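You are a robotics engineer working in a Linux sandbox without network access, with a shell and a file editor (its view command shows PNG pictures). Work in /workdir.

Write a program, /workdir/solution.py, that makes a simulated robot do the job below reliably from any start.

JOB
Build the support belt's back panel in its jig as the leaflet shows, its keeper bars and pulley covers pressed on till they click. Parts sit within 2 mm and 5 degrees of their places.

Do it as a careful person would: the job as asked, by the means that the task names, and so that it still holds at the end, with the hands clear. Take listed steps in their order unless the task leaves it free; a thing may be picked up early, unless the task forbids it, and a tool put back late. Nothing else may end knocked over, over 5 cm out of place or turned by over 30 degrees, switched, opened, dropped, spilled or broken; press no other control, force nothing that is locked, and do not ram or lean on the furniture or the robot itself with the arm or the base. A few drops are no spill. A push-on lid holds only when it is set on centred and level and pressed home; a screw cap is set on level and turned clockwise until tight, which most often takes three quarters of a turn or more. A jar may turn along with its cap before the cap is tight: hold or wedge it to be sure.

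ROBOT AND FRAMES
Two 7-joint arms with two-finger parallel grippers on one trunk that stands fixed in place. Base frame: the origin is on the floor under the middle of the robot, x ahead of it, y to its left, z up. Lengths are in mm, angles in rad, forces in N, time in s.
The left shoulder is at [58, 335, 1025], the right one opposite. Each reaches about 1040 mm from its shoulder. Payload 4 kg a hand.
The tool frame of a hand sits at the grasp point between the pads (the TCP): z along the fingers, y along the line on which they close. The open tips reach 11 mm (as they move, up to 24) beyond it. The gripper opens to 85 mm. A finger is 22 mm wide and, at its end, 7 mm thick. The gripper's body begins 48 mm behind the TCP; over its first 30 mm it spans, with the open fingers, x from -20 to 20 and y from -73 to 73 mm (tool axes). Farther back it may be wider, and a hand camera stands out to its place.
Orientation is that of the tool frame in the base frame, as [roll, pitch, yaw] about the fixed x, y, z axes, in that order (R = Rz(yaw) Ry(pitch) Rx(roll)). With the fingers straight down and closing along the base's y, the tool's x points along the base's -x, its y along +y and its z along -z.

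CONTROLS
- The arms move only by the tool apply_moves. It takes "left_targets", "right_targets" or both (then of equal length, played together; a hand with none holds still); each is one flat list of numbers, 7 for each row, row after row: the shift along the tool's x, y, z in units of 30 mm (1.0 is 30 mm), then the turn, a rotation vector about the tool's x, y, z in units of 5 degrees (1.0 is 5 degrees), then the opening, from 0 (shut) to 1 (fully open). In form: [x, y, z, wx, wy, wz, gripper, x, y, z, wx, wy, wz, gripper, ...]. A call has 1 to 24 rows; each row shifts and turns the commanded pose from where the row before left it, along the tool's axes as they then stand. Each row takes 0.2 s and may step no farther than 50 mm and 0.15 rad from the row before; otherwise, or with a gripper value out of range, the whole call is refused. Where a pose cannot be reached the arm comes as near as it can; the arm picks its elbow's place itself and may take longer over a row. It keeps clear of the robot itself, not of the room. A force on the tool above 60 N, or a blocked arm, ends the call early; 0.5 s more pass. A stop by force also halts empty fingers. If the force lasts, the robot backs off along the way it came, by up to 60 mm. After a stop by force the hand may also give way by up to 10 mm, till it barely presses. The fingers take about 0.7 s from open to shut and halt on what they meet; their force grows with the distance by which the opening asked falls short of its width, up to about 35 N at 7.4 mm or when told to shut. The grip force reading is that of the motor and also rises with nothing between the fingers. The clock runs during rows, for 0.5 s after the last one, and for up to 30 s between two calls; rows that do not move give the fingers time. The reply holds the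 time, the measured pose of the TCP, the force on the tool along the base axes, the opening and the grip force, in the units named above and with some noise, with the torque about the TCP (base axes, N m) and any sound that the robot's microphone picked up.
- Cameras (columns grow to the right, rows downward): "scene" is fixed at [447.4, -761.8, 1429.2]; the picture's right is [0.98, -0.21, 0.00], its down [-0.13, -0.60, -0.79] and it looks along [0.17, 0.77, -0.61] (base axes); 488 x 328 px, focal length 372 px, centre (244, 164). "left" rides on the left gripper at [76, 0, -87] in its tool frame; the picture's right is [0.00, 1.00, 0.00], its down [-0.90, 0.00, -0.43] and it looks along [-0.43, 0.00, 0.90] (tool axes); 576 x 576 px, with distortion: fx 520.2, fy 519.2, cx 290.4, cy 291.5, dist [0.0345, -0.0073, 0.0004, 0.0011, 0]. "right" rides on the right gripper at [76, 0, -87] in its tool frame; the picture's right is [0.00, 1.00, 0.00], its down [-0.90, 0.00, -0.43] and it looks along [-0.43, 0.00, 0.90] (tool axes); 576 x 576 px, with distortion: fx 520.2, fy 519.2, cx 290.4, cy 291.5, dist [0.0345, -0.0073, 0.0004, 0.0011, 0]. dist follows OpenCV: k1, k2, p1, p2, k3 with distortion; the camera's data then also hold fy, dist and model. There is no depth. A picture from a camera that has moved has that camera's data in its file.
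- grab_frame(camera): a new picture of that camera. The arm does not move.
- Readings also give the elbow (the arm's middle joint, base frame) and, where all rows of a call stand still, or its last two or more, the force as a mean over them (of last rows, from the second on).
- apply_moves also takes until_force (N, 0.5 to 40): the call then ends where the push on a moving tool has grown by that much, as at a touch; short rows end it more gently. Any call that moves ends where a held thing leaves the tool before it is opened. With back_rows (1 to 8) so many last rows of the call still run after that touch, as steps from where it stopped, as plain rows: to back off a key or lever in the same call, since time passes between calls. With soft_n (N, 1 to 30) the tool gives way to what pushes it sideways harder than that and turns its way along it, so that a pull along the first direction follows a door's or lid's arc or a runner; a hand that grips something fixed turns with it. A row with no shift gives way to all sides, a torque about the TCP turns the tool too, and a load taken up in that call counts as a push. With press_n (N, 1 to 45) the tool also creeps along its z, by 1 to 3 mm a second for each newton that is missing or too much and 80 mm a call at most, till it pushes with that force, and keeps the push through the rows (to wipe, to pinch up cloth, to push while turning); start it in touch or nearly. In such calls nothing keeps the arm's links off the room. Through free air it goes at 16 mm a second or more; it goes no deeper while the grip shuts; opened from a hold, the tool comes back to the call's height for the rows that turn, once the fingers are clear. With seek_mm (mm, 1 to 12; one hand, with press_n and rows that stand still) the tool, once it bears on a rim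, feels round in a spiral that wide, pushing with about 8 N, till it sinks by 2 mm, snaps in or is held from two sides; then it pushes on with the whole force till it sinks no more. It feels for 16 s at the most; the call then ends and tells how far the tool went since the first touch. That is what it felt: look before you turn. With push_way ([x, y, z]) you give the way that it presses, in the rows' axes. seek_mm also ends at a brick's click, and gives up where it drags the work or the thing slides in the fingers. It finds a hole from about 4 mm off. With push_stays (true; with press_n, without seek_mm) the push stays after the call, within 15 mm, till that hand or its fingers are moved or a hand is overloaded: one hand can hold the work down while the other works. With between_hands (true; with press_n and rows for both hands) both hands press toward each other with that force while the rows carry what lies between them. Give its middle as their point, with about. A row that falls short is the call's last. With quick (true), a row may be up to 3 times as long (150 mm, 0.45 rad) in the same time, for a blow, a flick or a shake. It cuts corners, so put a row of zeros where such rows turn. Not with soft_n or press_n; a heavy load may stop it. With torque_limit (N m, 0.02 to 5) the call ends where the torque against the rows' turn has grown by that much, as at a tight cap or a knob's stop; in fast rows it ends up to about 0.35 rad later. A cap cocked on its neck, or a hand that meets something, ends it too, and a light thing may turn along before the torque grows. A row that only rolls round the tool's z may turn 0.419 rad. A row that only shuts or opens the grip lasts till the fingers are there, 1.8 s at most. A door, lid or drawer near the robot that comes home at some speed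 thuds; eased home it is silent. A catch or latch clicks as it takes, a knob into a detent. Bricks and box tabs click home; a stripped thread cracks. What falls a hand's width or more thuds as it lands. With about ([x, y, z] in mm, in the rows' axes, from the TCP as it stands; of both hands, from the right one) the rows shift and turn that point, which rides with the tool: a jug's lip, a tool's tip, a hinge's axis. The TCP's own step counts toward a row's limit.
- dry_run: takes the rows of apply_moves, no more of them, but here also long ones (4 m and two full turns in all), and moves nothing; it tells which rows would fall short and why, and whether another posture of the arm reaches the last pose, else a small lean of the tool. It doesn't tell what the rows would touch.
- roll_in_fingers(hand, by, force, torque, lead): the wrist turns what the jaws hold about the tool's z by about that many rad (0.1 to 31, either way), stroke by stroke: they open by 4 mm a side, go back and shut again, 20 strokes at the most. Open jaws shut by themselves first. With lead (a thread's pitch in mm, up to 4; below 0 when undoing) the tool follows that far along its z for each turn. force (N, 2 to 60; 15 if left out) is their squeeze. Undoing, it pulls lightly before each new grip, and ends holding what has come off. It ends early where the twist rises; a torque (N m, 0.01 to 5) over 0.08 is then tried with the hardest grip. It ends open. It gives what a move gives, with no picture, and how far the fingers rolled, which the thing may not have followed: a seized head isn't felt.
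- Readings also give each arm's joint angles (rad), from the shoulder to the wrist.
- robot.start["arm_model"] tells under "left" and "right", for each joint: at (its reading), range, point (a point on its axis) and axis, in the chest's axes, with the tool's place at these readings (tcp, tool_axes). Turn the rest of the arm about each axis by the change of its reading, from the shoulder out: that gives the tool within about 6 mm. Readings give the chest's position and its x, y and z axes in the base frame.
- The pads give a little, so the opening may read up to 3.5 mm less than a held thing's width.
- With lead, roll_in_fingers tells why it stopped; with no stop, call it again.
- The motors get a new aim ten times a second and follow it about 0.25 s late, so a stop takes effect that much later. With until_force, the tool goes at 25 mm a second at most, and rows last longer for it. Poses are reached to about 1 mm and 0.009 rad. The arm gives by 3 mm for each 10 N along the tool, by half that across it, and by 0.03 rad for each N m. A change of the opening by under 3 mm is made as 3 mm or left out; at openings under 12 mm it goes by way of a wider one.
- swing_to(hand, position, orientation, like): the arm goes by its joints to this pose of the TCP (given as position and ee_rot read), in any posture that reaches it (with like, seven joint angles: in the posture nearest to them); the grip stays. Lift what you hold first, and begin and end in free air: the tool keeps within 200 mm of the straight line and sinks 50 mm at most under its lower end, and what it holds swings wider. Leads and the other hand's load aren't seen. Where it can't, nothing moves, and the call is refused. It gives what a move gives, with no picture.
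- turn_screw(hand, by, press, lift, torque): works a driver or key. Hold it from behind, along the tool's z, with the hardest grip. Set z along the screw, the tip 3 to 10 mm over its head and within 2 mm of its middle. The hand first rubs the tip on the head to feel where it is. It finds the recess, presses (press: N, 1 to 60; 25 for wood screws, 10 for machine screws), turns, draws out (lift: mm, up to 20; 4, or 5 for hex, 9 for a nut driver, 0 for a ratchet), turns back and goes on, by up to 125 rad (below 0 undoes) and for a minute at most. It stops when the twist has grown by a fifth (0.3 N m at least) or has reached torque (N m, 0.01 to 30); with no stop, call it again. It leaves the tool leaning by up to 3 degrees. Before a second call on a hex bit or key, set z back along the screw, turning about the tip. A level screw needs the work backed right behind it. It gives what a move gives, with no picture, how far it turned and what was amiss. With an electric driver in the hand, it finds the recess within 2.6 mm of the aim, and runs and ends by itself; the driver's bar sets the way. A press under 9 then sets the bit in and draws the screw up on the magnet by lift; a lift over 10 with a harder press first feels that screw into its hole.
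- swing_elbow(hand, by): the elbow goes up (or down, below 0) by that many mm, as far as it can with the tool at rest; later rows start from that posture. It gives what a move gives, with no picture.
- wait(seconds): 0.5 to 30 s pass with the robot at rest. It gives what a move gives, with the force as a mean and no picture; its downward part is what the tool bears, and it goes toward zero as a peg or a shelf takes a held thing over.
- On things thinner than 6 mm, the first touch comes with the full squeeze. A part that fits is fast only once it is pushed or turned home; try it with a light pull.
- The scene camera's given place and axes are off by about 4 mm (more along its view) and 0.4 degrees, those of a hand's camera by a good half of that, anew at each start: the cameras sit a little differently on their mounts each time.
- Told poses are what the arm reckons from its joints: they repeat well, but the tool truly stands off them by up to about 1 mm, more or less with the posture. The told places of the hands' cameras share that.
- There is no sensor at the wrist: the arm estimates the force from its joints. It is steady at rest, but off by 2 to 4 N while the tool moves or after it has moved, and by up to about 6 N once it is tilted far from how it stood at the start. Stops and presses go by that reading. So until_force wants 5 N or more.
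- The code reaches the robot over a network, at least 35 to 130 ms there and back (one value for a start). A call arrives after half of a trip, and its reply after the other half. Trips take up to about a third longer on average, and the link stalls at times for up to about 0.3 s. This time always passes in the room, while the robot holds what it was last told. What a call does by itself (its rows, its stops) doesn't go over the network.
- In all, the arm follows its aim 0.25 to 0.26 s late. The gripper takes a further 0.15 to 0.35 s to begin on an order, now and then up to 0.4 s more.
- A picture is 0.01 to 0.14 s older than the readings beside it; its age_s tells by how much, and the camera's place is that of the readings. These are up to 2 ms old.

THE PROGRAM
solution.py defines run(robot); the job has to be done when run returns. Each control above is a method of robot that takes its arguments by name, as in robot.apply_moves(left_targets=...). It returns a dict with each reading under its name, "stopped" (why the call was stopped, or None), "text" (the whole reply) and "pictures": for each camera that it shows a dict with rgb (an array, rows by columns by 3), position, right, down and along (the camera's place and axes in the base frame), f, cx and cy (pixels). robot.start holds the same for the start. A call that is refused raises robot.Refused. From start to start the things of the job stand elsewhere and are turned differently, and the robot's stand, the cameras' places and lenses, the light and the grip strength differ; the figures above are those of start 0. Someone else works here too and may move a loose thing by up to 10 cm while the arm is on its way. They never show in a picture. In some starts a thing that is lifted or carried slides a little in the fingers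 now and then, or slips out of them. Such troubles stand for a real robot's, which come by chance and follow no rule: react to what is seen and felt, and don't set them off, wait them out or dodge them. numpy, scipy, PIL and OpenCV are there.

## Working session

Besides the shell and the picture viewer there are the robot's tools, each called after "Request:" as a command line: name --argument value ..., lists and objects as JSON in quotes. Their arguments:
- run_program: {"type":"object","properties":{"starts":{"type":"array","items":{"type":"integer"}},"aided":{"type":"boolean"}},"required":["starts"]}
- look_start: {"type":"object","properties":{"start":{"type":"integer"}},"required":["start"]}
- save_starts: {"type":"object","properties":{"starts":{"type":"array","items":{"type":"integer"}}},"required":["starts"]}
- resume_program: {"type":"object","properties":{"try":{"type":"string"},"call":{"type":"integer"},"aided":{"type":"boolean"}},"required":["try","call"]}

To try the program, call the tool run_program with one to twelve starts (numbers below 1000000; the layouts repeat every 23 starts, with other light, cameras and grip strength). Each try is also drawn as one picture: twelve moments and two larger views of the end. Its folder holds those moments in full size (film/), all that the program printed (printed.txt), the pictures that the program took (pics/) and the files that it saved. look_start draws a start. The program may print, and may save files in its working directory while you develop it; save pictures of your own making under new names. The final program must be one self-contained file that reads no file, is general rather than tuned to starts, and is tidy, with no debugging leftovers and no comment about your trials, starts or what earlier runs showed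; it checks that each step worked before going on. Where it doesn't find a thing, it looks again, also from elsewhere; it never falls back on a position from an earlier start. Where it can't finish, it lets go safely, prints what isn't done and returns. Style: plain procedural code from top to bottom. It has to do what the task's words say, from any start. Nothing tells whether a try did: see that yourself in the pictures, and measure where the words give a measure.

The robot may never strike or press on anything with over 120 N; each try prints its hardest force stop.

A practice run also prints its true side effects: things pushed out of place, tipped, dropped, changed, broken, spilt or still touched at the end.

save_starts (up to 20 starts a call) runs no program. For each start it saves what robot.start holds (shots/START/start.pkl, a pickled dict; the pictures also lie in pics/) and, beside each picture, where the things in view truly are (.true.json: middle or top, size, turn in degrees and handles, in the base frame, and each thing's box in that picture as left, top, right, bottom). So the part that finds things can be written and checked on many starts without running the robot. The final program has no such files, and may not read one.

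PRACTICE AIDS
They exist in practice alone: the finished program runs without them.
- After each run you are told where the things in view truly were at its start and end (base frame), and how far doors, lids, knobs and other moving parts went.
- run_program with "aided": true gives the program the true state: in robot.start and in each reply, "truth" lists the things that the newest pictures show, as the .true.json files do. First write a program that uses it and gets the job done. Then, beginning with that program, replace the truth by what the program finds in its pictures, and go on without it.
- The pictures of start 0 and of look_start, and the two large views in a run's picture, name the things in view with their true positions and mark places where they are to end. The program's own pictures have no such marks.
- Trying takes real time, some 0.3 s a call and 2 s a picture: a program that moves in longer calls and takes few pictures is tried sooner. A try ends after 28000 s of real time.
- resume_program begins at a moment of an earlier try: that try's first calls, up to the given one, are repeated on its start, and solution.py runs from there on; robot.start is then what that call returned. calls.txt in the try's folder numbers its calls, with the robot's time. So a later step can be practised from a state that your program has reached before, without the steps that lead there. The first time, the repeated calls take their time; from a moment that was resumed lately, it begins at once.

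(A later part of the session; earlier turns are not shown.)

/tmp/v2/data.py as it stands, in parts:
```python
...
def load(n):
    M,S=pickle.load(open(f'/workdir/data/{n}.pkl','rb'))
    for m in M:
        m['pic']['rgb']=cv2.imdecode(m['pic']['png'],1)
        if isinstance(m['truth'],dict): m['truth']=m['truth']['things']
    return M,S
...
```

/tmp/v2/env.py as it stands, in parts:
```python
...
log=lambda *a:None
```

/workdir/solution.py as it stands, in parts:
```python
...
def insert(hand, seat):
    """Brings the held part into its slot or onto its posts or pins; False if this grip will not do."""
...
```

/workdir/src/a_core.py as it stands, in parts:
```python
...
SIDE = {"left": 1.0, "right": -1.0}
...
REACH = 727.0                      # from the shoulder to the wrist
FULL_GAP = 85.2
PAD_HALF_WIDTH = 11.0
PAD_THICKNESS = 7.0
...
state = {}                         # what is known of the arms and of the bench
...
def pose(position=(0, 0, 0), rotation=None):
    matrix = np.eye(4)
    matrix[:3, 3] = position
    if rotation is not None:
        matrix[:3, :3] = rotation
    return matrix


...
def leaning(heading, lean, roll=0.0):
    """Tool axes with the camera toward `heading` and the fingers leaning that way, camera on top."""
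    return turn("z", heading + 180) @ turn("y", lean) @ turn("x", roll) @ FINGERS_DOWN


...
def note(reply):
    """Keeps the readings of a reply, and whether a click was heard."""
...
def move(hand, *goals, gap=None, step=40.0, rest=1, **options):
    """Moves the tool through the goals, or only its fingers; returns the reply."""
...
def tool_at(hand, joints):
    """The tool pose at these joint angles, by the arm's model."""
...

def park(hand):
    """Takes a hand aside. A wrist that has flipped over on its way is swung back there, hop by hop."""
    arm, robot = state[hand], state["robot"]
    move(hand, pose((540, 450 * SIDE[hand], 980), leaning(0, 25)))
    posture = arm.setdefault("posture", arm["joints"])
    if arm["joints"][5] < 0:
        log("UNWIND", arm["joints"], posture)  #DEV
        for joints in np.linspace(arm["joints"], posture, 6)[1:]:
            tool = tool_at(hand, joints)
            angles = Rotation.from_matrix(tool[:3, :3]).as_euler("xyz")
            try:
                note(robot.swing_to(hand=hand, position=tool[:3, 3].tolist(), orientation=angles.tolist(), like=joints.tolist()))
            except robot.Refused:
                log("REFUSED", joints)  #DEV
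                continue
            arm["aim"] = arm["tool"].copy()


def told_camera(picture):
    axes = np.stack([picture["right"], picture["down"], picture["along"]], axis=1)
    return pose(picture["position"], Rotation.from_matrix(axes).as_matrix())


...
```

```bash
cd /workdir && python3 - <<'E'
import re
s=open('src/a_core.py').read()
old=s[s.index('def park(hand):'):s.index('def told_camera')]
new='''def is_twisted(hand):
    """Whether the shoulder or the wrist has flipped over, so that a joint will soon meet its stop."""
    joints = state[hand]["joints"]
    return joints[1] < 0 or joints[5] < 0


def park(hand):
    """Takes a hand aside, and there swings a twisted arm back into its plain posture, hop by hop."""
    arm, robot = state[hand], state["robot"]
    move(hand, pose((540, 450 * SIDE[hand], 980), leaning(0, 25)))
    farthest = np.abs(arm["joints"] - PARKED).max()
    if is_twisted(hand) or farthest > 1.5:
        log("UNWIND", arm["joints"])  #DEV
        for joints in np.linspace(arm["joints"], PARKED, max(int(farthest / 0.5), 4) + 2)[1:]:
            tool = tool_at(hand, joints)
            angles = Rotation.from_matrix(tool[:3, :3]).as_euler("xyz")
            try:
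                note(robot.swing_to(hand=hand, position=tool[:3, 3].tolist(), orientation=angles.tolist(), like=joints.tolist()))
            except robot.Refused:
                log("REFUSED", joints)  #DEV
                continue
            arm["aim"] = arm["tool"].copy()
            log("  hop", arm["joints"], arm["tool"][:3, 3])  #DEV


'''
s=s.replace(old,new)
s=s.replace('''FULL_GAP = 85.2
''','''PARKED = np.array([-0.3, 0.25, 0.05, 1.9, -0.28, 0.6, 0.55])      # joint angles of an arm taken aside
FULL_GAP = 85.2
''',1)
open('src/a_core.py','w').write(s)
s=open('src/d_find.py').read()
s=s.replace('''    if arm["joints"][5] < 0:
        park(hand)''','''    if is_twisted(hand):
        park(hand)''')
open('src/d_find.py','w').write(s)
E
./build.sh; cat dev/env.py | head -40; cd dev; python3 - <<'E'
import sys,pickle,numpy as np,types,glob
sys.path.insert(0,'/workdir')
import solution as S
np.set_printoptions(precision=2,suppress=True,linewidth=220)
d=pickle.load(open('/workdir/shots/5/start.pkl','rb'))
r=types.SimpleNamespace(start=d)
S.state['robot']=r
for hand in ('left','right'):
    print(S.tool_at(hand,S.PARKED))
for j0 in ([2.05,-0.35,2.23,1.92,0.29,0.59,0.06],[1.99,-1.27,1.09,1.92,1.45,1.61,-0.86]):
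  for j in np.linspace(j0,S.PARKED,7):
    t=S.tool_at('left',j); print(j,t[:3,3],t[:3,2])
# joint ranges over earlier runs
for f in sorted(glob.glob('/workdir/runs/023_start*/trace.pkl')):
    t=pickle.load(open(f,'rb'))
    for hand in ('left','right'):
        J=np.array([r[3] for r in t if r[1]==hand]); print(f[14:26],hand,J.min(0),J.max(0))
E
```

```text
1516 solution.py
import sys,glob,time
for f in sorted(glob.glob('/workdir/src/*.py')): exec(compile(open(f).read(),f,'exec'))
from data import *
np.set_printoptions(precision=2,suppress=True,linewidth=200)
class Fake: pass
def begin(n):
    M,S=load(n); r=Fake(); r.start=S; wake(r); return M
def mv(m):
    state[m['hand']].update(tool=m['tool'],gap=m['gap']); return make_view(m['hand'],m['pic'])
def get(M,h,tag): return [m for m in M if m['hand']==h and m['tag']==tag][0]
def draw(view,items,scale=1,mask=False,crop=None):
    im=np.clip(view['image'],0,255).astype(np.uint8)
    if mask: im=np.where(view['clear'][...,None]>0,im,im//2+np.uint8([60,0,0]))
    im=cv2.resize(im,None,fx=scale,fy=scale,interpolation=cv2.INTER_CUBIC)
    allp=[]
    for shape,frame in items:
        pts,px,nn,tt=shown_edges(view,shape,frame); allp.append(px)
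        for p,t in zip(px,tt):
            cv2.circle(im,tuple(np.round(((p+.5)*scale-.5)*8).astype(int)),8 if scale>1 else 5,(255,0,0) if t.any() else (0,0,255),-1,cv2.LINE_AA,3)
    if crop:
        p=np.vstack(allp); c=(p.min(0)+p.max(0))/2 if len(p) else np.array([288,288])
        im=cv2.getRectSubPix(im,(crop,crop),tuple(float(v) for v in c*scale))
    return im
KIND={'wide stay':'wide stay','narrow stay':'narrow stay','keeper bar':'keeper bar','lace pulley':'pulley','pulley cover':'cover','stay board':'stay board','pulley board':'pulley board','panel jig':'jig'}
def truths(M):
    T={}
    for m in M:
        for k in m['truth']:
            if k['name'] in KIND:
                L=T.setdefault(KIND[k['name']],[])
                if not any(np.linalg.norm(np.subtract(k['centre'],o['centre']))<3 for o in L): L.append(k)
    return T
log=lambda *a:None
[[  0.91  -0.     0.42 537.24]
 [ -0.    -1.    -0.   451.07]
 [  0.42  -0.    -0.91 979.48]
 [  0.     0.     0.     1.  ]]
[[   0.91    0.      0.42  536.96]
 [   0.     -1.      0.   -451.17]
 [   0.42    0.     -0.91  979.52]
 [   0.      0.      0.      1.  ]]
[ 2.05 -0.35  2.23  1.92  0.29  0.59  0.06] [539.08 450.09 979.91] [ 0.42 -0.   -0.91]
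[ 1.66 -0.25  1.87  1.92  0.19  0.59  0.14] [ 538.42  459.88 1050.97] [ 0.54  0.02 -0.84]
[ 1.27 -0.15  1.5   1.91  0.1   0.59  0.22] [ 533.99  459.91 1095.04] [ 0.6   0.08 -0.8 ]
[ 0.88 -0.05  1.14  1.91  0.    0.59  0.31] [ 533.83  454.33 1102.59] [ 0.6   0.13 -0.79]
[ 0.48  0.05  0.78  1.91 -0.09  0.6   0.39] [ 537.56  450.71 1075.82] [ 0.55  0.14 -0.82]
[ 0.09  0.15  0.41  1.9  -0.19  0.6   0.47] [ 539.45  451.02 1027.92] [ 0.48  0.1  -0.87]
[-0.3   0.25  0.05  1.9  -0.28  0.6   0.55] [537.24 451.07 979.48] [ 0.42 -0.   -0.91]
[ 1.99 -1.27  1.09  1.92  1.45  1.61 -0.86] [540.86 454.63 979.01] [ 0.43  0.   -0.9 ]
[ 1.61 -1.02  0.92  1.92  1.16  1.44 -0.62] [ 473.42  491.14 1092.06] [ 0.54  0.01 -0.84]
[ 1.23 -0.76  0.74  1.91  0.87  1.27 -0.39] [ 419.04  467.61 1162.62] [ 0.6   0.06 -0.8 ]
[ 0.84 -0.51  0.57  1.91  0.58  1.1  -0.15] [ 409.04  417.03 1177.85] [ 0.59  0.1  -0.8 ]
[ 0.46 -0.26  0.4   1.91  0.3   0.94  0.08] [ 442.87  382.67 1141.03] [ 0.52  0.11 -0.84]
[ 0.08 -0.    0.22  1.9   0.01  0.77  0.32] [ 495.56  392.3  1068.42] [ 0.45  0.07 -0.89]
[-0.3   0.25  0.05  1.9  -0.28  0.6   0.55] [537.24 451.07 979.48] [ 0.42 -0.   -0.91]
023_start1/t left [-0.88  0.27 -1.08  0.28 -1.13 -0.3  -1.48] [1.06 1.51 1.41 1.89 0.62 1.46 1.74]
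023_start1/t right [-0.54  0.27 -0.72  0.33 -0.84 -0.3  -0.82] [0.91 1.38 1.07 1.97 0.27 1.34 2.34]
023_start10/ left [-0.67  0.26 -0.91  0.31 -1.42 -0.43 -1.36] [1.05 1.48 1.41 2.07 0.39 1.4  1.51]
023_start10/ right [-0.32  0.25 -0.58  0.37 -1.97 -0.37 -0.69] [1.1  1.41 1.26 2.15 0.07 1.44 2.05]
023_start11/ left [-1.19  0.25 -1.29  0.32 -2.49 -1.31 -1.38] [0.85 1.4  1.11 2.04 0.66 1.37 2.81]
023_start11/ right [-0.29  0.25 -0.56  0.36 -1.33 -0.4  -0.73] [1.11 1.43 1.5  2.27 0.04 1.33 2.1 ]
023_start5/t left [ 1.95 -1.62  1.05  1.01  0.29  0.59 -2.61] [ 3.07 -0.35  2.23  2.18  2.32  1.96  0.95]
023_start5/t right [-0.59  0.27 -0.83  0.8  -0.72 -0.33 -0.77] [1.07 1.2  1.11 1.92 0.36 1.18 1.07]
023_start6/t left [-0.34  0.26 -0.57  0.37 -1.36 -0.32 -0.76] [1.09 1.39 1.22 2.03 0.09 1.34 1.94]
023_start6/t right [-0.81  0.3  -1.02  0.63 -1.17 -0.47 -0.89] [0.99 1.41 1.26 2.09 0.51 1.33 1.59]
023_start7/t left [-0.7   0.27 -0.9   0.29 -1.11 -0.35 -0.78] [1.06 1.41 1.07 1.94 0.41 1.42 1.85]
023_start7/t right [-0.5   0.26 -0.77  0.57 -1.96 -0.45 -0.62] [1.07 1.34 1.41 2.21 0.23 1.59 2.82]
023_start8/t left [-0.45  0.25 -0.74  0.29 -1.53 -0.36 -0.96] [1.19 1.49 1.45 2.33 0.2  1.41 2.61]
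023_start8/t right [-0.72  0.29 -0.97  0.86 -1.45 -0.49 -0.61] [1.03 1.2  1.19 2.34 0.46 1.35 3.06]
023_start9/t left [-1.2   0.15 -1.28  0.31 -2.52 -1.29 -1.31] [ 0.92  1.4   1.27  2.06 -0.02  1.57  2.82]
023_start9/t right [-0.38  0.26 -0.63  0.37 -1.93 -0.37 -0.71] [1.1  1.41 1.22 2.16 0.12 1.32 1.95]
```

Request:
run_program --starts '[5,12,13,15,16,17,18,19,20,21,22]'

```text
start 5: the program ran to its end; ended at 583 s after 397 calls; force stops 0; side effects: none; picture: runs/024_start5/film.png
truly, at the start (base frame, mm): wide stay middle [646.0, 451.0, 755.0], turned -89.0 degrees; wide stay middle [648.0, 344.0, 755.0], turned -89.0 degrees; narrow stay middle [647.0, 398.0, 755.0], turned -89.0 degrees; narrow stay middle [650.0, 292.0, 755.0], turned -89.0 degrees; lace pulley middle [646.0, -189.0, 752.0], turned -51.0 degrees; lace pulley middle [630.0, -235.0, 752.0], turned -168.0 degrees; lace pulley middle [676.0, -258.0, 752.0], turned -123.0 degrees; lace pulley middle [589.0, -273.0, 752.0], turned 60.0 degrees; keeper bar middle [768.0, 375.0, 752.0], turned -89.0 degrees; pulley cover middle [793.0, -188.0, 752.0], turned -107.0 degrees; keeper bar middle [820.0, 376.0, 752.0], turned -89.0 degrees; pulley cover middle [781.0, -282.0, 752.0], turned 9.0 degrees; stay board middle [703.0, 373.0, 744.0], turned -89.0 degrees
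truly, at the end (base frame, mm): wide stay middle [719.0, 36.0, 761.0], turned -90.0 degrees; wide stay middle [719.0, 74.0, 761.0], turned -90.0 degrees; narrow stay middle [720.0, 1.0, 761.0], turned -90.0 degrees; narrow stay middle [719.0, 109.0, 761.0], turned -90.0 degrees; keeper bar middle [788.0, 55.0, 763.0], turned 90.0 degrees; pulley cover middle [719.0, -53.0, 769.0], turned -90.0 degrees; keeper bar middle [650.0, 55.0, 763.0], turned 90.0 degrees; pulley cover middle [720.0, 163.0, 769.0], turned 90.0 degrees; stay board middle [703.0, 373.0, 744.0], turned -89.0 degrees; pulley board middle [693.0, -259.0, 744.0], turned -85.0 degrees
The back panel is built.

start 12: the program ran to its end; ended at 587 s after 394 calls; force stops 0; side effects: none; picture: runs/024_start12/film.png
truly, at the start (base frame, mm): wide stay middle [616.0, 356.0, 755.0], turned 95.0 degrees; wide stay middle [643.0, 236.0, 755.0], turned -92.0 degrees; narrow stay middle [645.0, 289.0, 755.0], turned -92.0 degrees; narrow stay middle [641.0, 184.0, 755.0], turned -92.0 degrees; lace pulley middle [686.0, -239.0, 752.0], turned -167.0 degrees; lace pulley middle [551.0, -384.0, 752.0], turned 58.0 degrees; lace pulley middle [587.0, -302.0, 752.0], turned -101.0 degrees; lace pulley middle [656.0, -315.0, 752.0], turned 170.0 degrees; keeper bar middle [774.0, 358.0, 752.0], turned 92.0 degrees; pulley cover middle [754.0, -258.0, 752.0], turned 20.0 degrees; keeper bar middle [816.0, 258.0, 752.0], turned -92.0 degrees; pulley cover middle [778.0, -373.0, 752.0], turned 145.0 degrees; pulley board middle [690.0, -330.0, 744.0], turned -90.0 degrees; stay board middle [699.0, 262.0, 744.0], turned -92.0 degrees; back shell middle [720.0, -45.0, 760.0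], turned -90.0 degrees; panel jig middle [720.0, -45.0, 748.0], turned -90.0 degrees
truly, at the end (base frame, mm): wide stay middle [719.0, -65.0, 761.0], turned 90.0 degrees; wide stay middle [719.0, -26.0, 761.0], turned -90.0 degrees; narrow stay middle [719.0, 8.0, 761.0], turned -90.0 degrees; narrow stay middle [719.0, -99.0, 761.0], turned -90.0 degrees; keeper bar middle [788.0, -46.0, 763.0], turned -90.0 degrees; pulley cover middle [719.0, 62.0, 769.0], turned 90.0 degrees; keeper bar middle [650.0, -46.0, 763.0], turned 90.0 degrees; pulley cover middle [719.0, -154.0, 769.0], turned 90.0 degrees; pulley board middle [690.0, -330.0, 744.0], turned -90.0 degrees; stay board middle [699.0, 262.0, 744.0], turned -92.0 degrees
Trying again: the keeper bar is not between the fingers.
The back panel is built.

start 13: the program ran to its end; ended at 1381 s after 691 calls; force stops 0; side effects: none; picture: runs/024_start13/film.png
truly, at the start (base frame, mm): wide stay middle [597.0, 356.0, 754.0], turned 60.0 degrees; wide stay middle [635.0, 227.0, 755.0], turned -90.0 degrees; narrow stay middle [632.0, 263.0, 755.0], turned -93.0 degrees; narrow stay middle [652.0, 143.0, 755.0], turned -96.0 degrees; lace pulley middle [544.0, -255.0, 752.0], turned 130.0 degrees; lace pulley middle [775.0, -317.0, 752.0], turned -37.0 degrees; lace pulley middle [581.0, -348.0, 752.0], turned 157.0 degrees; lace pulley middle [603.0, -237.0, 752.0], turned 9.0 degrees; keeper bar middle [755.0, 255.0, 752.0], turned -90.0 degrees; pulley cover middle [681.0, -366.0, 752.0], turned -129.0 degrees; keeper bar middle [845.0, 318.0, 752.0], turned -49.0 degrees; pulley cover middle [743.0, -236.0, 752.0], turned -95.0 degrees; pulley board middle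 [667.0, -325.0, 744.0], turned -90.0 degrees; stay board middle [690.0, 255.0, 744.0], turned -90.0 degrees; back shell middle [720.0, -45.0, 760.0], turned -90.0 degrees; panel jig middle [720.0, -45.0, 748.0], turned -90.0 degrees
truly, at the end (base frame, mm): wide stay middle [720.0, -64.0, 761.0], turned 90.0 degrees; wide stay middle [720.0, -27.0, 761.0], turned -90.0 degrees; narrow stay middle [660.0, 129.0, 747.0], turned 82.0 degrees; lace pulley middle [544.0, -255.0, 752.0], turned 130.0 degrees; lace pulley middle [581.0, -348.0, 752.0], turned 157.0 degrees; keeper bar middle [755.0, 255.0, 752.0], turned -90.0 degrees; pulley cover middle [681.0, -366.0, 752.0], turned -129.0 degrees; keeper bar middle [845.0, 318.0, 752.0], turned -49.0 degrees; pulley board middle [667.0, -325.0, 744.0], turned -90.0 degrees; stay board middle [690.0, 255.0, 744.0], turned -90.0 degrees
Trying again: the narrow stay is not between the fingers.
Trying again: there is no free place to lay a narrow stay down.
Trying again: no narrow stay was found that can be gripped.
Trying again: no narrow stay was found that can be gripped.
Trying again: no narrow stay was found that can be gripped.
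Trying again: no narrow stay was found that can be gripped.
Trying again: no narrow stay was found that can be gripped.
Trying again: no narrow stay was found that can be gripped.
Trying again: no narrow stay was found that can be gripped.
Trying again: no narrow stay was found that can be gripped.
Trying again: no narrow stay was found that can be gripped.
Trying again: no narrow stay was found that can be gripped.
Trying again: no narrow stay was found that can be gripped.
Stopping: a narrow stay could not be mounted.
Not mounted: narrow stay, keeper bar, keeper bar, pulley, pulley, pulley, pulley, cover, cover.

start 15: the program ran to its end; ended at 588 s after 392 calls; force stops 0; side effects: none; picture: runs/024_start15/film.png
truly, at the start (base frame, mm): wide stay middle [638.0, 297.0, 755.0], turned -90.0 degrees; wide stay middle [637.0, 189.0, 755.0], turned -90.0 degrees; narrow stay middle [638.0, 243.0, 755.0], turned -90.0 degrees; narrow stay middle [651.0, 117.0, 755.0], turned 82.0 degrees; lace pulley middle [683.0, -416.0, 752.0], turned 48.0 degrees; lace pulley middle [609.0, -416.0, 752.0], turned 99.0 degrees; lace pulley middle [708.0, -319.0, 752.0], turned -75.0 degrees; lace pulley middle [600.0, -325.0, 752.0], turned -132.0 degrees; keeper bar middle [757.0, 216.0, 752.0], turned -90.0 degrees; pulley cover middle [785.0, -332.0, 752.0], turned 142.0 degrees; keeper bar middle [792.0, 286.0, 752.0], turned -91.0 degrees; pulley cover middle [777.0, -434.0, 752.0], turned -83.0 degrees; pulley board middle [698.0, -402.0, 744.0], turned -83.0 degrees; stay board middle [692.0, 216.0, 744.0], turned -90.0 degrees; back shell middle [720.0, -95.0, 760.0], turned -90.0 degrees; panel jig middle [720.0, -95.0, 748.0],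 turned -90.0 degrees
truly, at the end (base frame, mm): wide stay middle [719.0, -77.0, 761.0], turned -90.0 degrees; wide stay middle [719.0, -115.0, 761.0], turned -90.0 degrees; narrow stay middle [719.0, -150.0, 761.0], turned -90.0 degrees; narrow stay middle [719.0, -42.0, 761.0], turned 90.0 degrees; keeper bar middle [788.0, -96.0, 763.0], turned -90.0 degrees; pulley cover middle [719.0, -204.0, 769.0], turned 90.0 degrees; keeper bar middle [650.0, -96.0, 763.0], turned -90.0 degrees; pulley cover middle [719.0, 12.0, 769.0], turned -90.0 degrees; pulley board middle [698.0, -402.0, 744.0], turned -83.0 degrees; stay board middle [692.0, 216.0, 744.0], turned -90.0 degrees
The back panel is built.

start 16: the program ran to its end; ended at 629 s after 427 calls; force stops 0; side effects: none; picture: runs/024_start16/film.png
truly, at the start (base frame, mm): wide stay middle [635.0, 359.0, 755.0], turned -89.0 degrees; wide stay middle [638.0, 251.0, 755.0], turned -89.0 degrees; narrow stay middle [636.0, 305.0, 755.0], turned -89.0 degrees; narrow stay middle [656.0, 173.0, 755.0], turned -76.0 degrees; lace pulley middle [542.0, -224.0, 749.0], turned 3.0 degrees; lace pulley middle [600.0, -235.0, 752.0], turned 126.0 degrees; lace pulley middle [553.0, -352.0, 752.0], turned 51.0 degrees; lace pulley middle [685.0, -363.0, 752.0], turned 92.0 degrees; keeper bar middle [757.0, 282.0, 752.0], turned -89.0 degrees; pulley cover middle [802.0, -269.0, 752.0], turned -17.0 degrees; keeper bar middle [838.0, 353.0, 752.0], turned -83.0 degrees; pulley cover middle [747.0, -372.0, 752.0], turned 166.0 degrees; pulley board middle [690.0, -330.0, 744.0], turned -90.0 degrees; stay board middle [692.0, 280.0, 744.0], turned -89.0 degrees; back shell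 middle [720.0, -45.0, 760.0], turned -90.0 degrees; panel jig middle [720.0, -45.0, 748.0], turned -90.0 degrees
truly, at the end (base frame, mm): wide stay middle [719.0, -65.0, 761.0], turned -90.0 degrees; wide stay middle [720.0, -27.0, 761.0], turned -90.0 degrees; narrow stay middle [720.0, -100.0, 761.0], turned -90.0 degrees; narrow stay middle [719.0, 9.0, 761.0], turned -90.0 degrees; keeper bar middle [788.0, -46.0, 763.0], turned -90.0 degrees; pulley cover middle [719.0, -154.0, 769.0], turned -90.0 degrees; keeper bar middle [650.0, -46.0, 763.0], turned -90.0 degrees; pulley cover middle [719.0, 62.0, 769.0], turned 90.0 degrees; pulley board middle [690.0, -330.0, 744.0], turned -90.0 degrees; stay board middle [692.0, 280.0, 744.0], turned -89.0 degrees
Trying again: the wide stay no longer lies where it did.
Trying again: the pulley is not between the fingers.
The back panel is built.

start 17: the program ran to its end; ended at 547 s after 367 calls; force stops 0; side effects: none; picture: runs/024_start17/film.png
truly, at the start (base frame, mm): wide stay middle [659.0, 408.0, 755.0], turned 78.0 degrees; wide stay middle [635.0, 277.0, 755.0], turned -90.0 degrees; narrow stay middle [635.0, 331.0, 755.0], turned -90.0 degrees; narrow stay middle [635.0, 225.0, 755.0], turned -90.0 degrees; lace pulley middle [560.0, -321.0, 752.0], turned 149.0 degrees; lace pulley middle [593.0, -210.0, 752.0], turned -151.0 degrees; lace pulley middle [632.0, -314.0, 752.0], turned -39.0 degrees; lace pulley middle [788.0, -188.0, 752.0], turned -5.0 degrees; keeper bar middle [748.0, 277.0, 752.0], turned -81.0 degrees; pulley cover middle [678.0, -208.0, 752.0], turned 13.0 degrees; keeper bar middle [824.0, 400.0, 752.0], turned -107.0 degrees;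 pulley cover middle [763.0, -258.0, 752.0], turned 13.0 degrees; stay board middle [690.0, 305.0, 744.0], turned -90.0 degrees; pulley board middle [690.0, -280.0, 744.0], turned -90.0 degrees; back shell middle [720.0, 5.0, 760.0], turned -90.0 degrees; panel jig middle [720.0, 5.0, 748.0], turned -90.0 degrees
truly, at the end (base frame, mm): wide stay middle [719.0, 23.0, 761.0], turned 90.0 degrees; wide stay middle [719.0, -15.0, 761.0], turned -90.0 degrees; narrow stay middle [719.0, 58.0, 761.0], turned -90.0 degrees; narrow stay middle [719.0, -50.0, 761.0], turned -90.0 degrees; keeper bar middle [788.0, 4.0, 763.0], turned -90.0 degrees; pulley cover middle [719.0, 112.0, 769.0], turned 90.0 degrees; keeper bar middle [650.0, 4.0, 763.0], turned 90.0 degrees; pulley cover middle [719.0, -104.0, 769.0], turned 90.0 degrees; stay board middle [690.0, 305.0, 744.0], turned -90.0 degrees; pulley board middle [690.0, -280.0, 744.0], turned -90.0 degrees
The back panel is built.

start 18: the program ran to its end; ended at 561 s after 379 calls; force stops 0; side effects: none; picture: runs/024_start18/film.png
truly, at the start (base frame, mm): wide stay middle [621.0, 296.0, 755.0], turned -86.0 degrees; wide stay middle [628.0, 188.0, 755.0], turned -86.0 degrees; narrow stay middle [624.0, 242.0, 755.0], turned -86.0 degrees; narrow stay middle [642.0, 150.0, 755.0], turned 88.0 degrees; lace pulley middle [793.0, -305.0, 752.0], turned 87.0 degrees; lace pulley middle [552.0, -359.0, 752.0], turned 38.0 degrees; lace pulley middle [813.0, -379.0, 752.0], turned -29.0 degrees; lace pulley middle [643.0, -305.0, 752.0], turned 180.0 degrees; keeper bar middle [746.0, 224.0, 752.0], turned -86.0 degrees; pulley cover middle [588.0, -423.0, 752.0], turned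 61.0 degrees; keeper bar middle [798.0, 227.0, 752.0], turned -86.0 degrees; pulley cover middle [723.0, -322.0, 752.0], turned -15.0 degrees; pulley board middle [690.0, -394.0, 744.0], turned -91.0 degrees; back shell middle [720.0, -95.0, 760.0], turned -90.0 degrees; panel jig middle [720.0, -95.0, 748.0], turned -90.0 degrees; stay board middle [681.0, 219.0, 744.0], turned -86.0 degrees
truly, at the end (base frame, mm): wide stay middle [719.0, -115.0, 761.0], turned -90.0 degrees; wide stay middle [720.0, -77.0, 761.0], turned -90.0 degrees; narrow stay middle [720.0, -150.0, 761.0], turned -90.0 degrees; narrow stay middle [720.0, -42.0, 761.0], turned 90.0 degrees; keeper bar middle [788.0, -96.0, 763.0], turned -90.0 degrees; pulley cover middle [720.0, 12.0, 769.0], turned 90.0 degrees; keeper bar middle [650.0, -96.0, 763.0], turned -90.0 degrees; pulley cover middle [719.0, -204.0, 769.0], turned -90.0 degrees; pulley board middle [690.0, -394.0, 744.0], turned -91.0 degrees; stay board middle [681.0, 219.0, 744.0], turned -86.0 degrees
The back panel is built.

start 19: the program ran to its end; ended at 578 s after 401 calls; force stops 0; side effects: none; picture: runs/024_start19/film.png
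truly, at the start (base frame, mm): wide stay middle [651.0, 340.0, 755.0], turned -92.0 degrees; wide stay middle [648.0, 232.0, 755.0], turned -92.0 degrees; narrow stay middle [650.0, 286.0, 755.0], turned -92.0 degrees; narrow stay middle [665.0, 157.0, 755.0], turned -106.0 degrees; lace pulley middle [606.0, -345.0, 752.0], turned 126.0 degrees; lace pulley middle [755.0, -230.0, 752.0], turned 7.0 degrees; lace pulley middle [714.0, -279.0, 752.0], turned 133.0 degrees; lace pulley middle [612.0, -258.0, 752.0], turned 114.0 degrees; keeper bar middle [769.0, 257.0, 752.0], turned -92.0 degrees; pulley cover middle [540.0, -265.0, 751.0], turned -31.0 degrees; keeper bar middle [821.0, 256.0, 752.0], turned -92.0 degrees; pulley cover middle [717.0, -358.0, 752.0], turned -165.0 degrees; pulley board middle [681.0, -325.0, 744.0], turned -92.0 degrees
truly, at the end (base frame, mm): wide stay middle [720.0, -26.0, 761.0], turned -90.0 degrees; wide stay middle [720.0, -65.0, 761.0], turned -90.0 degrees; narrow stay middle [719.0, -100.0, 761.0], turned -90.0 degrees; narrow stay middle [719.0, 8.0, 761.0], turned -90.0 degrees; keeper bar middle [788.0, -46.0, 763.0], turned -90.0 degrees; keeper bar middle [650.0, -46.0, 763.0], turned 90.0 degrees; pulley board middle [681.0, -325.0, 744.0], turned -92.0 degrees; stay board middle [704.0, 259.0, 744.0], turned -92.0 degrees
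Trying again: the keeper bar is not between the fingers.
The back panel is built.

start 20: the program ran to its end; ended at 607 s after 415 calls; force stops 0; side effects: none; picture: runs/024_start20/film.png
truly, at the start (base frame, mm): wide stay middle [618.0, 438.0, 755.0], turned -89.0 degrees; wide stay middle [620.0, 331.0, 755.0], turned -89.0 degrees; narrow stay middle [619.0, 385.0, 755.0], turned -89.0 degrees; narrow stay middle [620.0, 279.0, 755.0], turned -89.0 degrees; lace pulley middle [667.0, -157.0, 752.0], turned 171.0 degrees; lace pulley middle [544.0, -165.0, 744.0], turned 44.0 degrees; lace pulley middle [581.0, -117.0, 744.0], turned 79.0 degrees; lace pulley middle [745.0, -156.0, 752.0], turned -85.0 degrees; keeper bar middle [739.0, 360.0, 752.0], turned -89.0 degrees; pulley cover middle [608.0, -280.0, 752.0], turned -144.0 degrees; keeper bar middle [824.0, 416.0, 752.0], turned -119.0 degrees; pulley cover middle [733.0, -276.0, 752.0], turned -133.0 degrees; stay board middle [674.0, 359.0, 744.0], turned -89.0 degrees; pulley board middle [701.0, -247.0, 744.0], turned -87.0 degrees; back shell middle [720.0, 55.0, 760.0], turned -90.0 degrees; panel jig middle [720.0, 55.0, 748.0], turned -90.0 degrees
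truly, at the end (base frame, mm): wide stay middle [719.0, 35.0, 761.0], turned -90.0 degrees; wide stay middle [720.0, 74.0, 761.0], turned -90.0 degrees; narrow stay middle [720.0, 0.0, 761.0], turned -90.0 degrees; narrow stay middle [720.0, 108.0, 761.0], turned -90.0 degrees; keeper bar middle [788.0, 54.0, 763.0], turned 90.0 degrees; pulley cover middle [719.0, 162.0, 769.0], turned -90.0 degrees; keeper bar middle [650.0, 54.0, 763.0], turned 90.0 degrees; pulley cover middle [719.0, -54.0, 769.0], turned -90.0 degrees; stay board middle [674.0, 359.0, 744.0], turned -89.0 degrees; pulley board middle [701.0, -247.0, 744.0], turned -87.0 degrees
Trying again: the cover is not between the fingers.
The back panel is built.

start 21: the program ran to its end; ended at 592 s after 408 calls; force stops 0; side effects: none; picture: runs/024_start21/film.png
truly, at the start (base frame, mm): wide stay middle [635.0, 385.0, 755.0], turned -90.0 degrees; wide stay middle [635.0, 277.0, 755.0], turned -90.0 degrees; narrow stay middle [635.0, 331.0, 755.0], turned -90.0 degrees; narrow stay middle [606.0, 200.0, 755.0], turned -104.0 degrees; lace pulley middle [811.0, -196.0, 752.0], turned -149.0 degrees; lace pulley middle [610.0, -273.0, 752.0], turned -13.0 degrees; lace pulley middle [726.0, -188.0, 752.0], turned 159.0 degrees; lace pulley middle [573.0, -326.0, 752.0], turned -126.0 degrees; keeper bar middle [779.0, 215.0, 752.0], turned 168.0 degrees; pulley cover middle [547.0, -219.0, 752.0], turned 99.0 degrees; keeper bar middle [723.0, 425.0, 750.0], turned -178.0 degrees; pulley cover middle [819.0, -319.0, 752.0], turned 154.0 degrees; stay board middle [690.0, 305.0, 744.0], turned -90.0 degrees; back shell middle [720.0, 5.0, 760.0], turned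 -90.0 degrees
truly, at the end (base frame, mm): wide stay middle [719.0, -15.0, 761.0], turned -90.0 degrees; wide stay middle [719.0, 24.0, 761.0], turned -90.0 degrees; narrow stay middle [719.0, 59.0, 761.0], turned -90.0 degrees; narrow stay middle [719.0, -50.0, 761.0], turned -90.0 degrees; keeper bar middle [650.0, 4.0, 763.0], turned 90.0 degrees; pulley cover middle [719.0, 112.0, 769.0], turned 90.0 degrees; keeper bar middle [788.0, 4.0, 763.0], turned 90.0 degrees; pulley cover middle [719.0, -104.0, 769.0], turned 90.0 degrees; stay board middle [690.0, 305.0, 744.0], turned -90.0 degrees; pulley board middle [690.0, -280.0, 744.0], turned -90.0 degrees
The back panel is built.

start 22: the program ran to its end; ended at 563 s after 386 calls; force stops 0; side effects: none; picture: runs/024_start22/film.png
truly, at the start (base frame, mm): wide stay middle [653.0, 284.0, 755.0], turned -63.0 degrees; wide stay middle [596.0, 159.0, 755.0], turned 85.0 degrees; narrow stay middle [629.0, 219.0, 755.0], turned -91.0 degrees; narrow stay middle [627.0, 113.0, 755.0], turned -91.0 degrees; lace pulley middle [804.0, -426.0, 752.0], turned 177.0 degrees; lace pulley middle [576.0, -406.0, 752.0], turned 176.0 degrees; lace pulley middle [585.0, -321.0, 752.0], turned 39.0 degrees; lace pulley middle [634.0, -335.0, 752.0], turned -31.0 degrees; keeper bar middle [748.0, 191.0, 752.0], turned -91.0 degrees; pulley cover middle [776.0, -322.0, 752.0], turned -132.0 degrees; keeper bar middle [813.0, 271.0, 752.0], turned -102.0 degrees; pulley cover middle [732.0, -432.0, 752.0], turned 10.0 degrees; stay board middle [683.0, 192.0, 744.0], turned -91.0 degrees; pulley board middle [676.0, -406.0, 744.0], turned -83.0 degrees; back shell middle [720.0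, -95.0, 760.0], turned -90.0 degrees; panel jig middle [720.0, -95.0, 748.0], turned -90.0 degrees
truly, at the end (base frame, mm): wide stay middle [719.0, -77.0, 761.0], turned -90.0 degrees; wide stay middle [719.0, -115.0, 761.0], turned 90.0 degrees; narrow stay middle [719.0, -42.0, 761.0], turned -90.0 degrees; narrow stay middle [719.0, -150.0, 761.0], turned -90.0 degrees; keeper bar middle [788.0, -96.0, 763.0], turned -90.0 degrees; pulley cover middle [719.0, -204.0, 769.0], turned -90.0 degrees; keeper bar middle [650.0, -96.0, 763.0], turned 90.0 degrees; pulley cover middle [719.0, 12.0, 769.0], turned 90.0 degrees; pulley board middle [676.0, -406.0, 744.0], turned -83.0 degrees; stay board middle [683.0, 192.0, 744.0], turned -91.0 degrees
Trying again: the narrow stay no longer lies where it did.
The back panel is built.
```

```bash
cd /workdir; cut -c1-260 runs/024_start13/log.txt | sed -n 9,110p
```

```text
  67.8 #12 touch 0.19 [0.7 0.8 4.4]
  69.0 #12 pressed 0.08 739.75 [0.7 0.8 7.4]
  70.5 #12   move left [722.7 -17.1 815.8] off [-0.8   0.4  -3.87] 
  71.5 #12 calibrate left [719.27 -45.28 739.75] [-0.39  0.27  1.93 -0.    0.    0.  ]
  71.5 #12 ===== wide stay [  0. -19.  14.]
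  74.8 #13 survey [689.27 259.72 747.75] ((keeper bar [755. 254. 748.] 0.89) (wide stay [597. 355. 745.] 0.87) (narrow stay [632. 263. 748.] 0.81) (narrow stay [652. 143. 748.] 0.80) (wide stay [635. 226. 747.] 0.79) (keeper bar [845. 317. 748.] 0.78))
  82.8 #15 part [596.09 354.06 746.5 ] -29.46 13.00 (0.89 True 30 [ 0.42 -0.   -0.91 -3.85  0.   33.5 ])
  85.6 #16 hover [0.2  0.44 0.03] [-0.26 -0.02 -0.05] 0.82
  90.2 #16 gripped 18.00 [-0.71  0.27  0.49] [1.9 1.4 0.3]
  96.9 #17 held [-0.56  0.04  0.  ] [-0.  -0.  -0.3] 0.95 loose z 0.4 pitch -0.5 
  96.9 #17 shell [719.48 -44.65 740.3 ] -0.37 [0.2  0.62 0.55]
  99.0 #18 held [0.02 0.01 0.  ] [-0.   -0.   -0.02] 0.96 loose z 0.4 pitch -0.8 
  99.0 #18 shell [719.3  -44.98 739.78] -0.42 [-0.17 -0.33 -0.52]
 101.3 #18 insert wide stay 0 short 0.3 [ 0.72 -0.18] [3.3 2.  1.7]
 108.2 #20 misfit wide stay [0.03 0.16 0.2 ] [0.05 0.35 0.6 ] 0.94
 108.2 #20 ===== wide stay [ 0. 19. 14.]
 111.4 #21 survey [689.55 259.41 747.76] ((keeper bar [755. 254. 748.] 0.88) (narrow stay [632. 263. 748.] 0.82) (narrow stay [651. 142. 748.] 0.81) (keeper bar [845. 316. 748.] 0.78) (wide stay [635. 227. 747.] 0.75))
 118.7 #23 part [634.61 226.58 747.75] -0.36 0.00 (0.36 True 30 [ 0.42 -0.   -0.91 -3.85  0.   33.5 ])
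 121.2 #24 hover [-0.08  0.42 -0.  ] [-0.06  0.01 -0.03] 0.74
 125.9 #24 gripped 18.00 [ 0.01 -0.12 -0.16] [0.2 1.2 1.1]
 131.1 #25 held [0.1  0.15 0.  ] [-0.   -0.   -0.27] 0.95 loose z 0.4 pitch -1.1 
 131.1 #25 shell [719.36 -45.28 740.14] -0.49 [-0.19  0.31  0.37]
 133.4 #26 held [-0.03  0.01  0.01] [-0.   -0.   -0.02] 0.97 loose z 0.6 pitch -0.9 
 133.4 #26 shell [719.32 -45.2  740.18] -0.49 [-0.04  0.08  0.04]
 135.5 #26 insert wide stay 0 short -0.5 [ 0.62 -0.26] [1.9 1.4 1.7]
 142.6 #28 misfit wide stay [ 0.21 -0.18  0.05] [0.24 0.41 0.41] 0.93
 142.6 #28 ===== narrow stay [  0. -54.  14.]
 145.9 #29 survey [689.35 259.68 747.88] ((keeper bar [755. 254. 747.] 0.89) (narrow stay [632. 262. 748.] 0.82) (narrow stay [651. 142. 748.] 0.80) (keeper bar [845. 317. 748.] 0.79))
 154.0 #31 part [631.58 262.56 747.75] -3.78 0.00 (0.35 True 25 [ 0.42 -0.   -0.91 -3.88  0.   33.58])
 157.0 #32 hover [-0.06  0.01  0.03] [-0.02 -0.04 -0.03] 0.73
 161.8 #32 gripped 0.00 [-0.24 -0.13  0.07] [2.  1.2 0.8]
 161.8 #32 SETBACK the narrow stay is not between the fingers
 168.2 #33 survey [627.4  262.7  747.88] ((keeper bar [755. 254. 748.] 0.85) (narrow stay [651. 142. 748.] 0.85) (keeper bar [845. 316. 749.] 0.68) (narrow stay [617. 171. 748.] 0.68))
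 176.5 #35 part [616.67 171.01 747.75] -23.96 0.00 (0.69 True 25 [  0.42  -0.    -0.91 -11.88   0.    33.08])
 179.3 #36 hover [-0.16  0.36 -0.02] [ 0.01 -0.01  0.03] 0.71
 183.8 #36 gripped 12.80 [-0.31 -0.02  0.07] [0.2 2.4 1.1]
 189.2 #37 held [0.04 0.13 0.  ] [ 0.   -0.   -0.19] 0.96 loose z 1.2 pitch 0.3 
 189.2 #37 shell [719.52 -45.21 740.17] -0.43 [0.17 0.11 0.29]
 191.5 #38 held [0.15 0.01 0.  ] [ 0.   -0.   -0.03] 0.96 loose z 0.7 pitch -1.5 
 191.5 #38 shell [719.59 -44.81 740.03] -0.42 [ 0.06  0.4  -0.14]
 193.8 #38 insert narrow stay 0 short 0.2 [ 0.6  -0.31] [0.9 2.  2.1]
 200.8 #40 misfit narrow stay [0.16 0.03 0.99] [0.16 0.11 1.09] 0.93
 200.8 #40 ===== narrow stay [ 0. 54. 14.]
 204.3 #41 survey [689.68 259.45 747.6 ] ((keeper bar [755. 254. 747.] 0.89) (keeper bar [845. 316. 748.] 0.80) (narrow stay [656. 116. 748.] 0.62))
 213.2 #43 part [655.88 115.71 746.16] 174.66 89.85 (12.01 False 14 [-0.09 -0.99  0.14  0.35 26.1  10.71])
 215.3 #44 hover [-0.12  1.13  0.36] [ 0.09  0.28 -0.04] 0.46
 220.1 #44 gripped 4.80 [-0.06 -0.13  0.32] [0.6 0.9 3.1]
 222.1 #44 SETBACK there is no free place to lay a narrow stay down
 227.7 #45 survey [655.7 126.5 747.6] ((keeper bar [755. 253. 748.] 0.88) (narrow stay [659. 129. 748.] 0.84) (keeper bar [845. 317. 746.] 0.78) (wide stay [719. -86. 749.] 0.57))
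 235.9 #47 not confirmed [658.92 129.   747.82]
 239.0 #48 survey [689.68 259.45 747.6 ] ((keeper bar [755. 254. 749.] 0.86) (keeper bar [845. 317. 748.] 0.77) (narrow stay [658. 129. 748.] 0.62) (wide stay [719. -86. 749.] 0.57))
 247.7 #50 not confirmed [657.57 128.91 747.91]
 250.7 #51 survey [689.68  74.45 747.6 ] ((keeper bar [756. 253. 748.] 0.90) (narrow stay [659. 129. 749.] 0.78) (keeper bar [846. 316. 747.] 0.71))
 259.8 #53 not confirmed [659.46 129.07 749.14]
 263.4 #54 survey [829.68 284.45 747.6 ] ((keeper bar [754. 255. 747.] 0.91) (keeper bar [844. 318. 748.] 0.83) (narrow stay [655. 136. 748.] 0.62))
 272.8 #56 not confirmed [654.71 135.76 747.85]
 276.1 #57 survey [559.68 284.45 747.6 ] ((keeper bar [756. 253. 748.] 0.85) (narrow stay [661. 127. 748.] 0.55) (keeper bar [844. 318. 748.] 0.83))
 285.1 #59 not confirmed [661.41 126.81 748.15]
 289.0 #60 survey [689.68 434.45 747.6 ] ((keeper bar [754. 254. 748.] 0.90) (keeper bar [844. 317. 747.] 0.82) (narrow stay [661. 127. 748.] 0.55))
 296.9 #61 survey [559.68  54.45 747.6 ] ((keeper bar [756. 253. 749.] 0.85) (narrow stay [658. 129. 748.] 0.70) (wide stay [722. -85. 749.] 0.58) (keeper bar [844. 317. 747.] 0.82))
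 305.2 #63 not confirmed [658.46 129.12 747.61]
 308.7 #64 survey [ 689.68 -125.55  747.6 ] ((wide stay [722. -82. 748.] 0.59) (narrow stay [661. 130. 748.] 0.54) (keeper bar [756. 253. 749.] 0.85) (keeper bar [844. 317. 747.] 0.82))
 318.2 #66 not confirmed [660.97 130.1  747.71]
 318.2 #66 SETBACK no narrow stay was found that can be gripped
 323.3 #67 review wide stay True [0.11 0.2 ] 0.90
 323.3 #67 review wide stay True [ 0.33 -0.15] 0.90
 323.3 #67 review narrow stay True [0.17 0.1 ] 0.91
 325.7 #68 survey [624.2  103.6  747.72] ((keeper bar [756. 254. 749.] 0.88) (narrow stay [659. 130. 747.] 0.81) (keeper bar [845. 318. 746.] 0.74) (wide stay [720. -85. 749.] 0.56))
 334.9 #70 not confirmed [659.41 129.59 746.8 ]
 338.2 #71 survey [689.52 259.46 747.72] ((keeper bar [754. 254. 748.] 0.88) (keeper bar [844. 316. 749.] 0.78) (narrow stay [657. 129. 748.] 0.62) (wide stay [720. -85. 749.] 0.56))
 347.3 #73 not confirmed [657.34 128.85 747.94]
 350.1 #74 survey [689.52  74.46 747.72] ((keeper bar [756. 254. 748.] 0.91) (narrow stay [660. 129. 749.] 0.78) (keeper bar [846. 317. 747.] 0.72) (wide stay [720. -84. 749.] 0.59))
 359.4 #76 not confirmed [659.87 129.46 749.14]
 362.8 #77 survey [829.52 284.46 747.72] ((keeper bar [754. 254. 748.] 0.92) (keeper bar [844. 318. 748.] 0.84) (narrow stay [655. 135. 748.] 0.62) (wide stay [720. -84. 749.] 0.59))
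 372.2 #79 not confirmed [654.52 135.02 747.73]
 375.6 #80 survey [559.52 284.46 747.72] ((keeper bar [756. 253. 748.] 0.86) (narrow stay [662. 133. 748.] 0.58) (wide stay [678. 115. 748.] 0.51) (keeper bar [844. 318. 748.] 0.84) (wide stay [720. -84. 749.] 0.59))
 385.0 #82 not confirmed [661.71 132.67 747.82]
 388.8 #83 survey [689.52 434.46 747.72] ((keeper bar [753. 254. 748.] 0.90) (keeper bar [844. 317. 746.] 0.84) (wide stay [939. 668. 748.] 0.50) (narrow stay [675. 629. 748.] 0.50) (narrow stay [662. 133. 748.] 0.58) (wide stay [678. 115. 748.] 0.51) (wide st
 398.1 #85 not confirmed [674.72 629.22 747.71]
 402.8 #86 survey [559.52  54.46 747.72] ((keeper bar [755. 253. 749.] 0.85) (narrow stay [661. 129. 748.] 0.71) (wide stay [721. -84. 748.] 0.58) (keeper bar [844. 317. 746.] 0.84) (wide stay [939. 668. 748.] 0.50) (narrow stay [675. 629. 748.] 0.50))
 412.4 #88 not confirmed [661.26 128.82 747.72]
 415.9 #89 survey [ 689.52 -125.54  747.72] ((wide stay [721. -82. 749.] 0.58) (narrow stay [660. 130. 748.] 0.53) (keeper bar [755. 253. 749.] 0.85) (keeper bar [844. 317. 746.] 0.84) (wide stay [939. 668. 748.] 0.50) (narrow stay [675. 629. 748.] 0.50))
 425.9 #91 not confirmed [660.31 129.77 747.71]
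 425.9 #91 SETBACK no narrow stay was found that can be gripped
 430.8 #92 review wide stay True [0.3  0.11] 0.94
 430.8 #92 review wide stay True [ 0.34 -0.21] 0.90
 430.8 #92 review narrow stay True [0.19 0.02] 0.92
 433.2 #93 survey [622.3  101.5  747.58] ((keeper bar [756. 253. 748.] 0.89) (narrow stay [660. 129. 747.] 0.80) (keeper bar [845. 317. 747.] 0.75) (wide stay [720. -85. 748.] 0.58) (wide stay [939. 668. 748.] 0.50) (narrow stay [675. 629. 748.] 0.50))
 442.4 #95 not confirmed [659.52 129.2  746.73]
 445.5 #96 survey [689.61 259.3  747.58] ((keeper bar [756. 254. 748.] 0.87) (keeper bar [846. 317. 748.] 0.79) (narrow stay [659. 129. 748.] 0.63) (wide stay [720. -85. 748.] 0.58) (wide stay [939. 668. 748.] 0.50) (narrow stay [675. 629. 748.] 0.50))
 454.6 #98 not confirmed [658.61 128.93 748.21]
 457.5 #99 survey [689.61  74.3  747.58] ((keeper bar [755. 254. 747.] 0.91) (narrow stay [659. 130. 749.] 0.77) (keeper bar [845. 317. 747.] 0.71) (wide stay [939. 668. 748.] 0.50) (narrow stay [675. 629. 748.] 0.50))
 466.7 #101 not confirmed [659.17 129.63 749.11]
 470.3 #102 survey [829.61 284.3  747.58] ((keeper bar [754. 255. 747.] 0.92) (keeper bar [844. 318. 748.] 0.84) (narrow stay [654. 135. 748.] 0.63) (wide stay [939. 668. 748.] 0.50) (narrow stay [675. 629. 748.] 0.50))
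 479.6 #104 not confirmed [654.47 135.13 747.84]
 482.9 #105 survey [559.61 284.3  747.58] ((keeper bar [755. 252. 749.] 0.85) (narrow stay [661. 127. 748.] 0.56) (keeper bar [844. 318. 748.] 0.84) (wide stay [939. 668. 748.] 0.50) (narrow stay [675. 629. 748.] 0.50))
 492.0 #107 not confirmed [661.18 126.84 748.16]
 495.7 #108 survey [689.61 434.3  747.58] ((keeper bar [754. 253. 749.] 0.91) (keeper bar [844. 316. 746.] 0.84) (narrow stay [676. 629. 748.] 0.53) (narrow stay [661. 127. 748.] 0.56) (wide stay [939. 668. 748.] 0.50))
 505.1 #110 not confirmed [675.92 629.36 747.8 ]
 509.8 #111 survey [559.61  54.3  747.58] ((keeper bar [756. 253. 749.] 0.83) (narrow stay [658. 129. 748.] 0.68) (wide stay [722. -85. 749.] 0.59) (keeper bar [844. 316. 746.] 0.84) (narrow stay [676. 629. 748.] 0.53) (wide stay [939. 668. 748.] 0.50))
 518.9 #113 not confirmed [658.49 129.19 747.59]
 522.3 #114 survey [ 689.61 -125.7   747.58] ((wide stay [722. -81. 749.] 0.58) (wide stay [677. 119. 747.] 0.55) (keeper bar [756. 253. 749.] 0.83) (keeper bar [844. 316. 746.] 0.84) (narrow stay [676. 629. 748.] 0.53) (wide stay [939. 668. 748.] 0.50))
```

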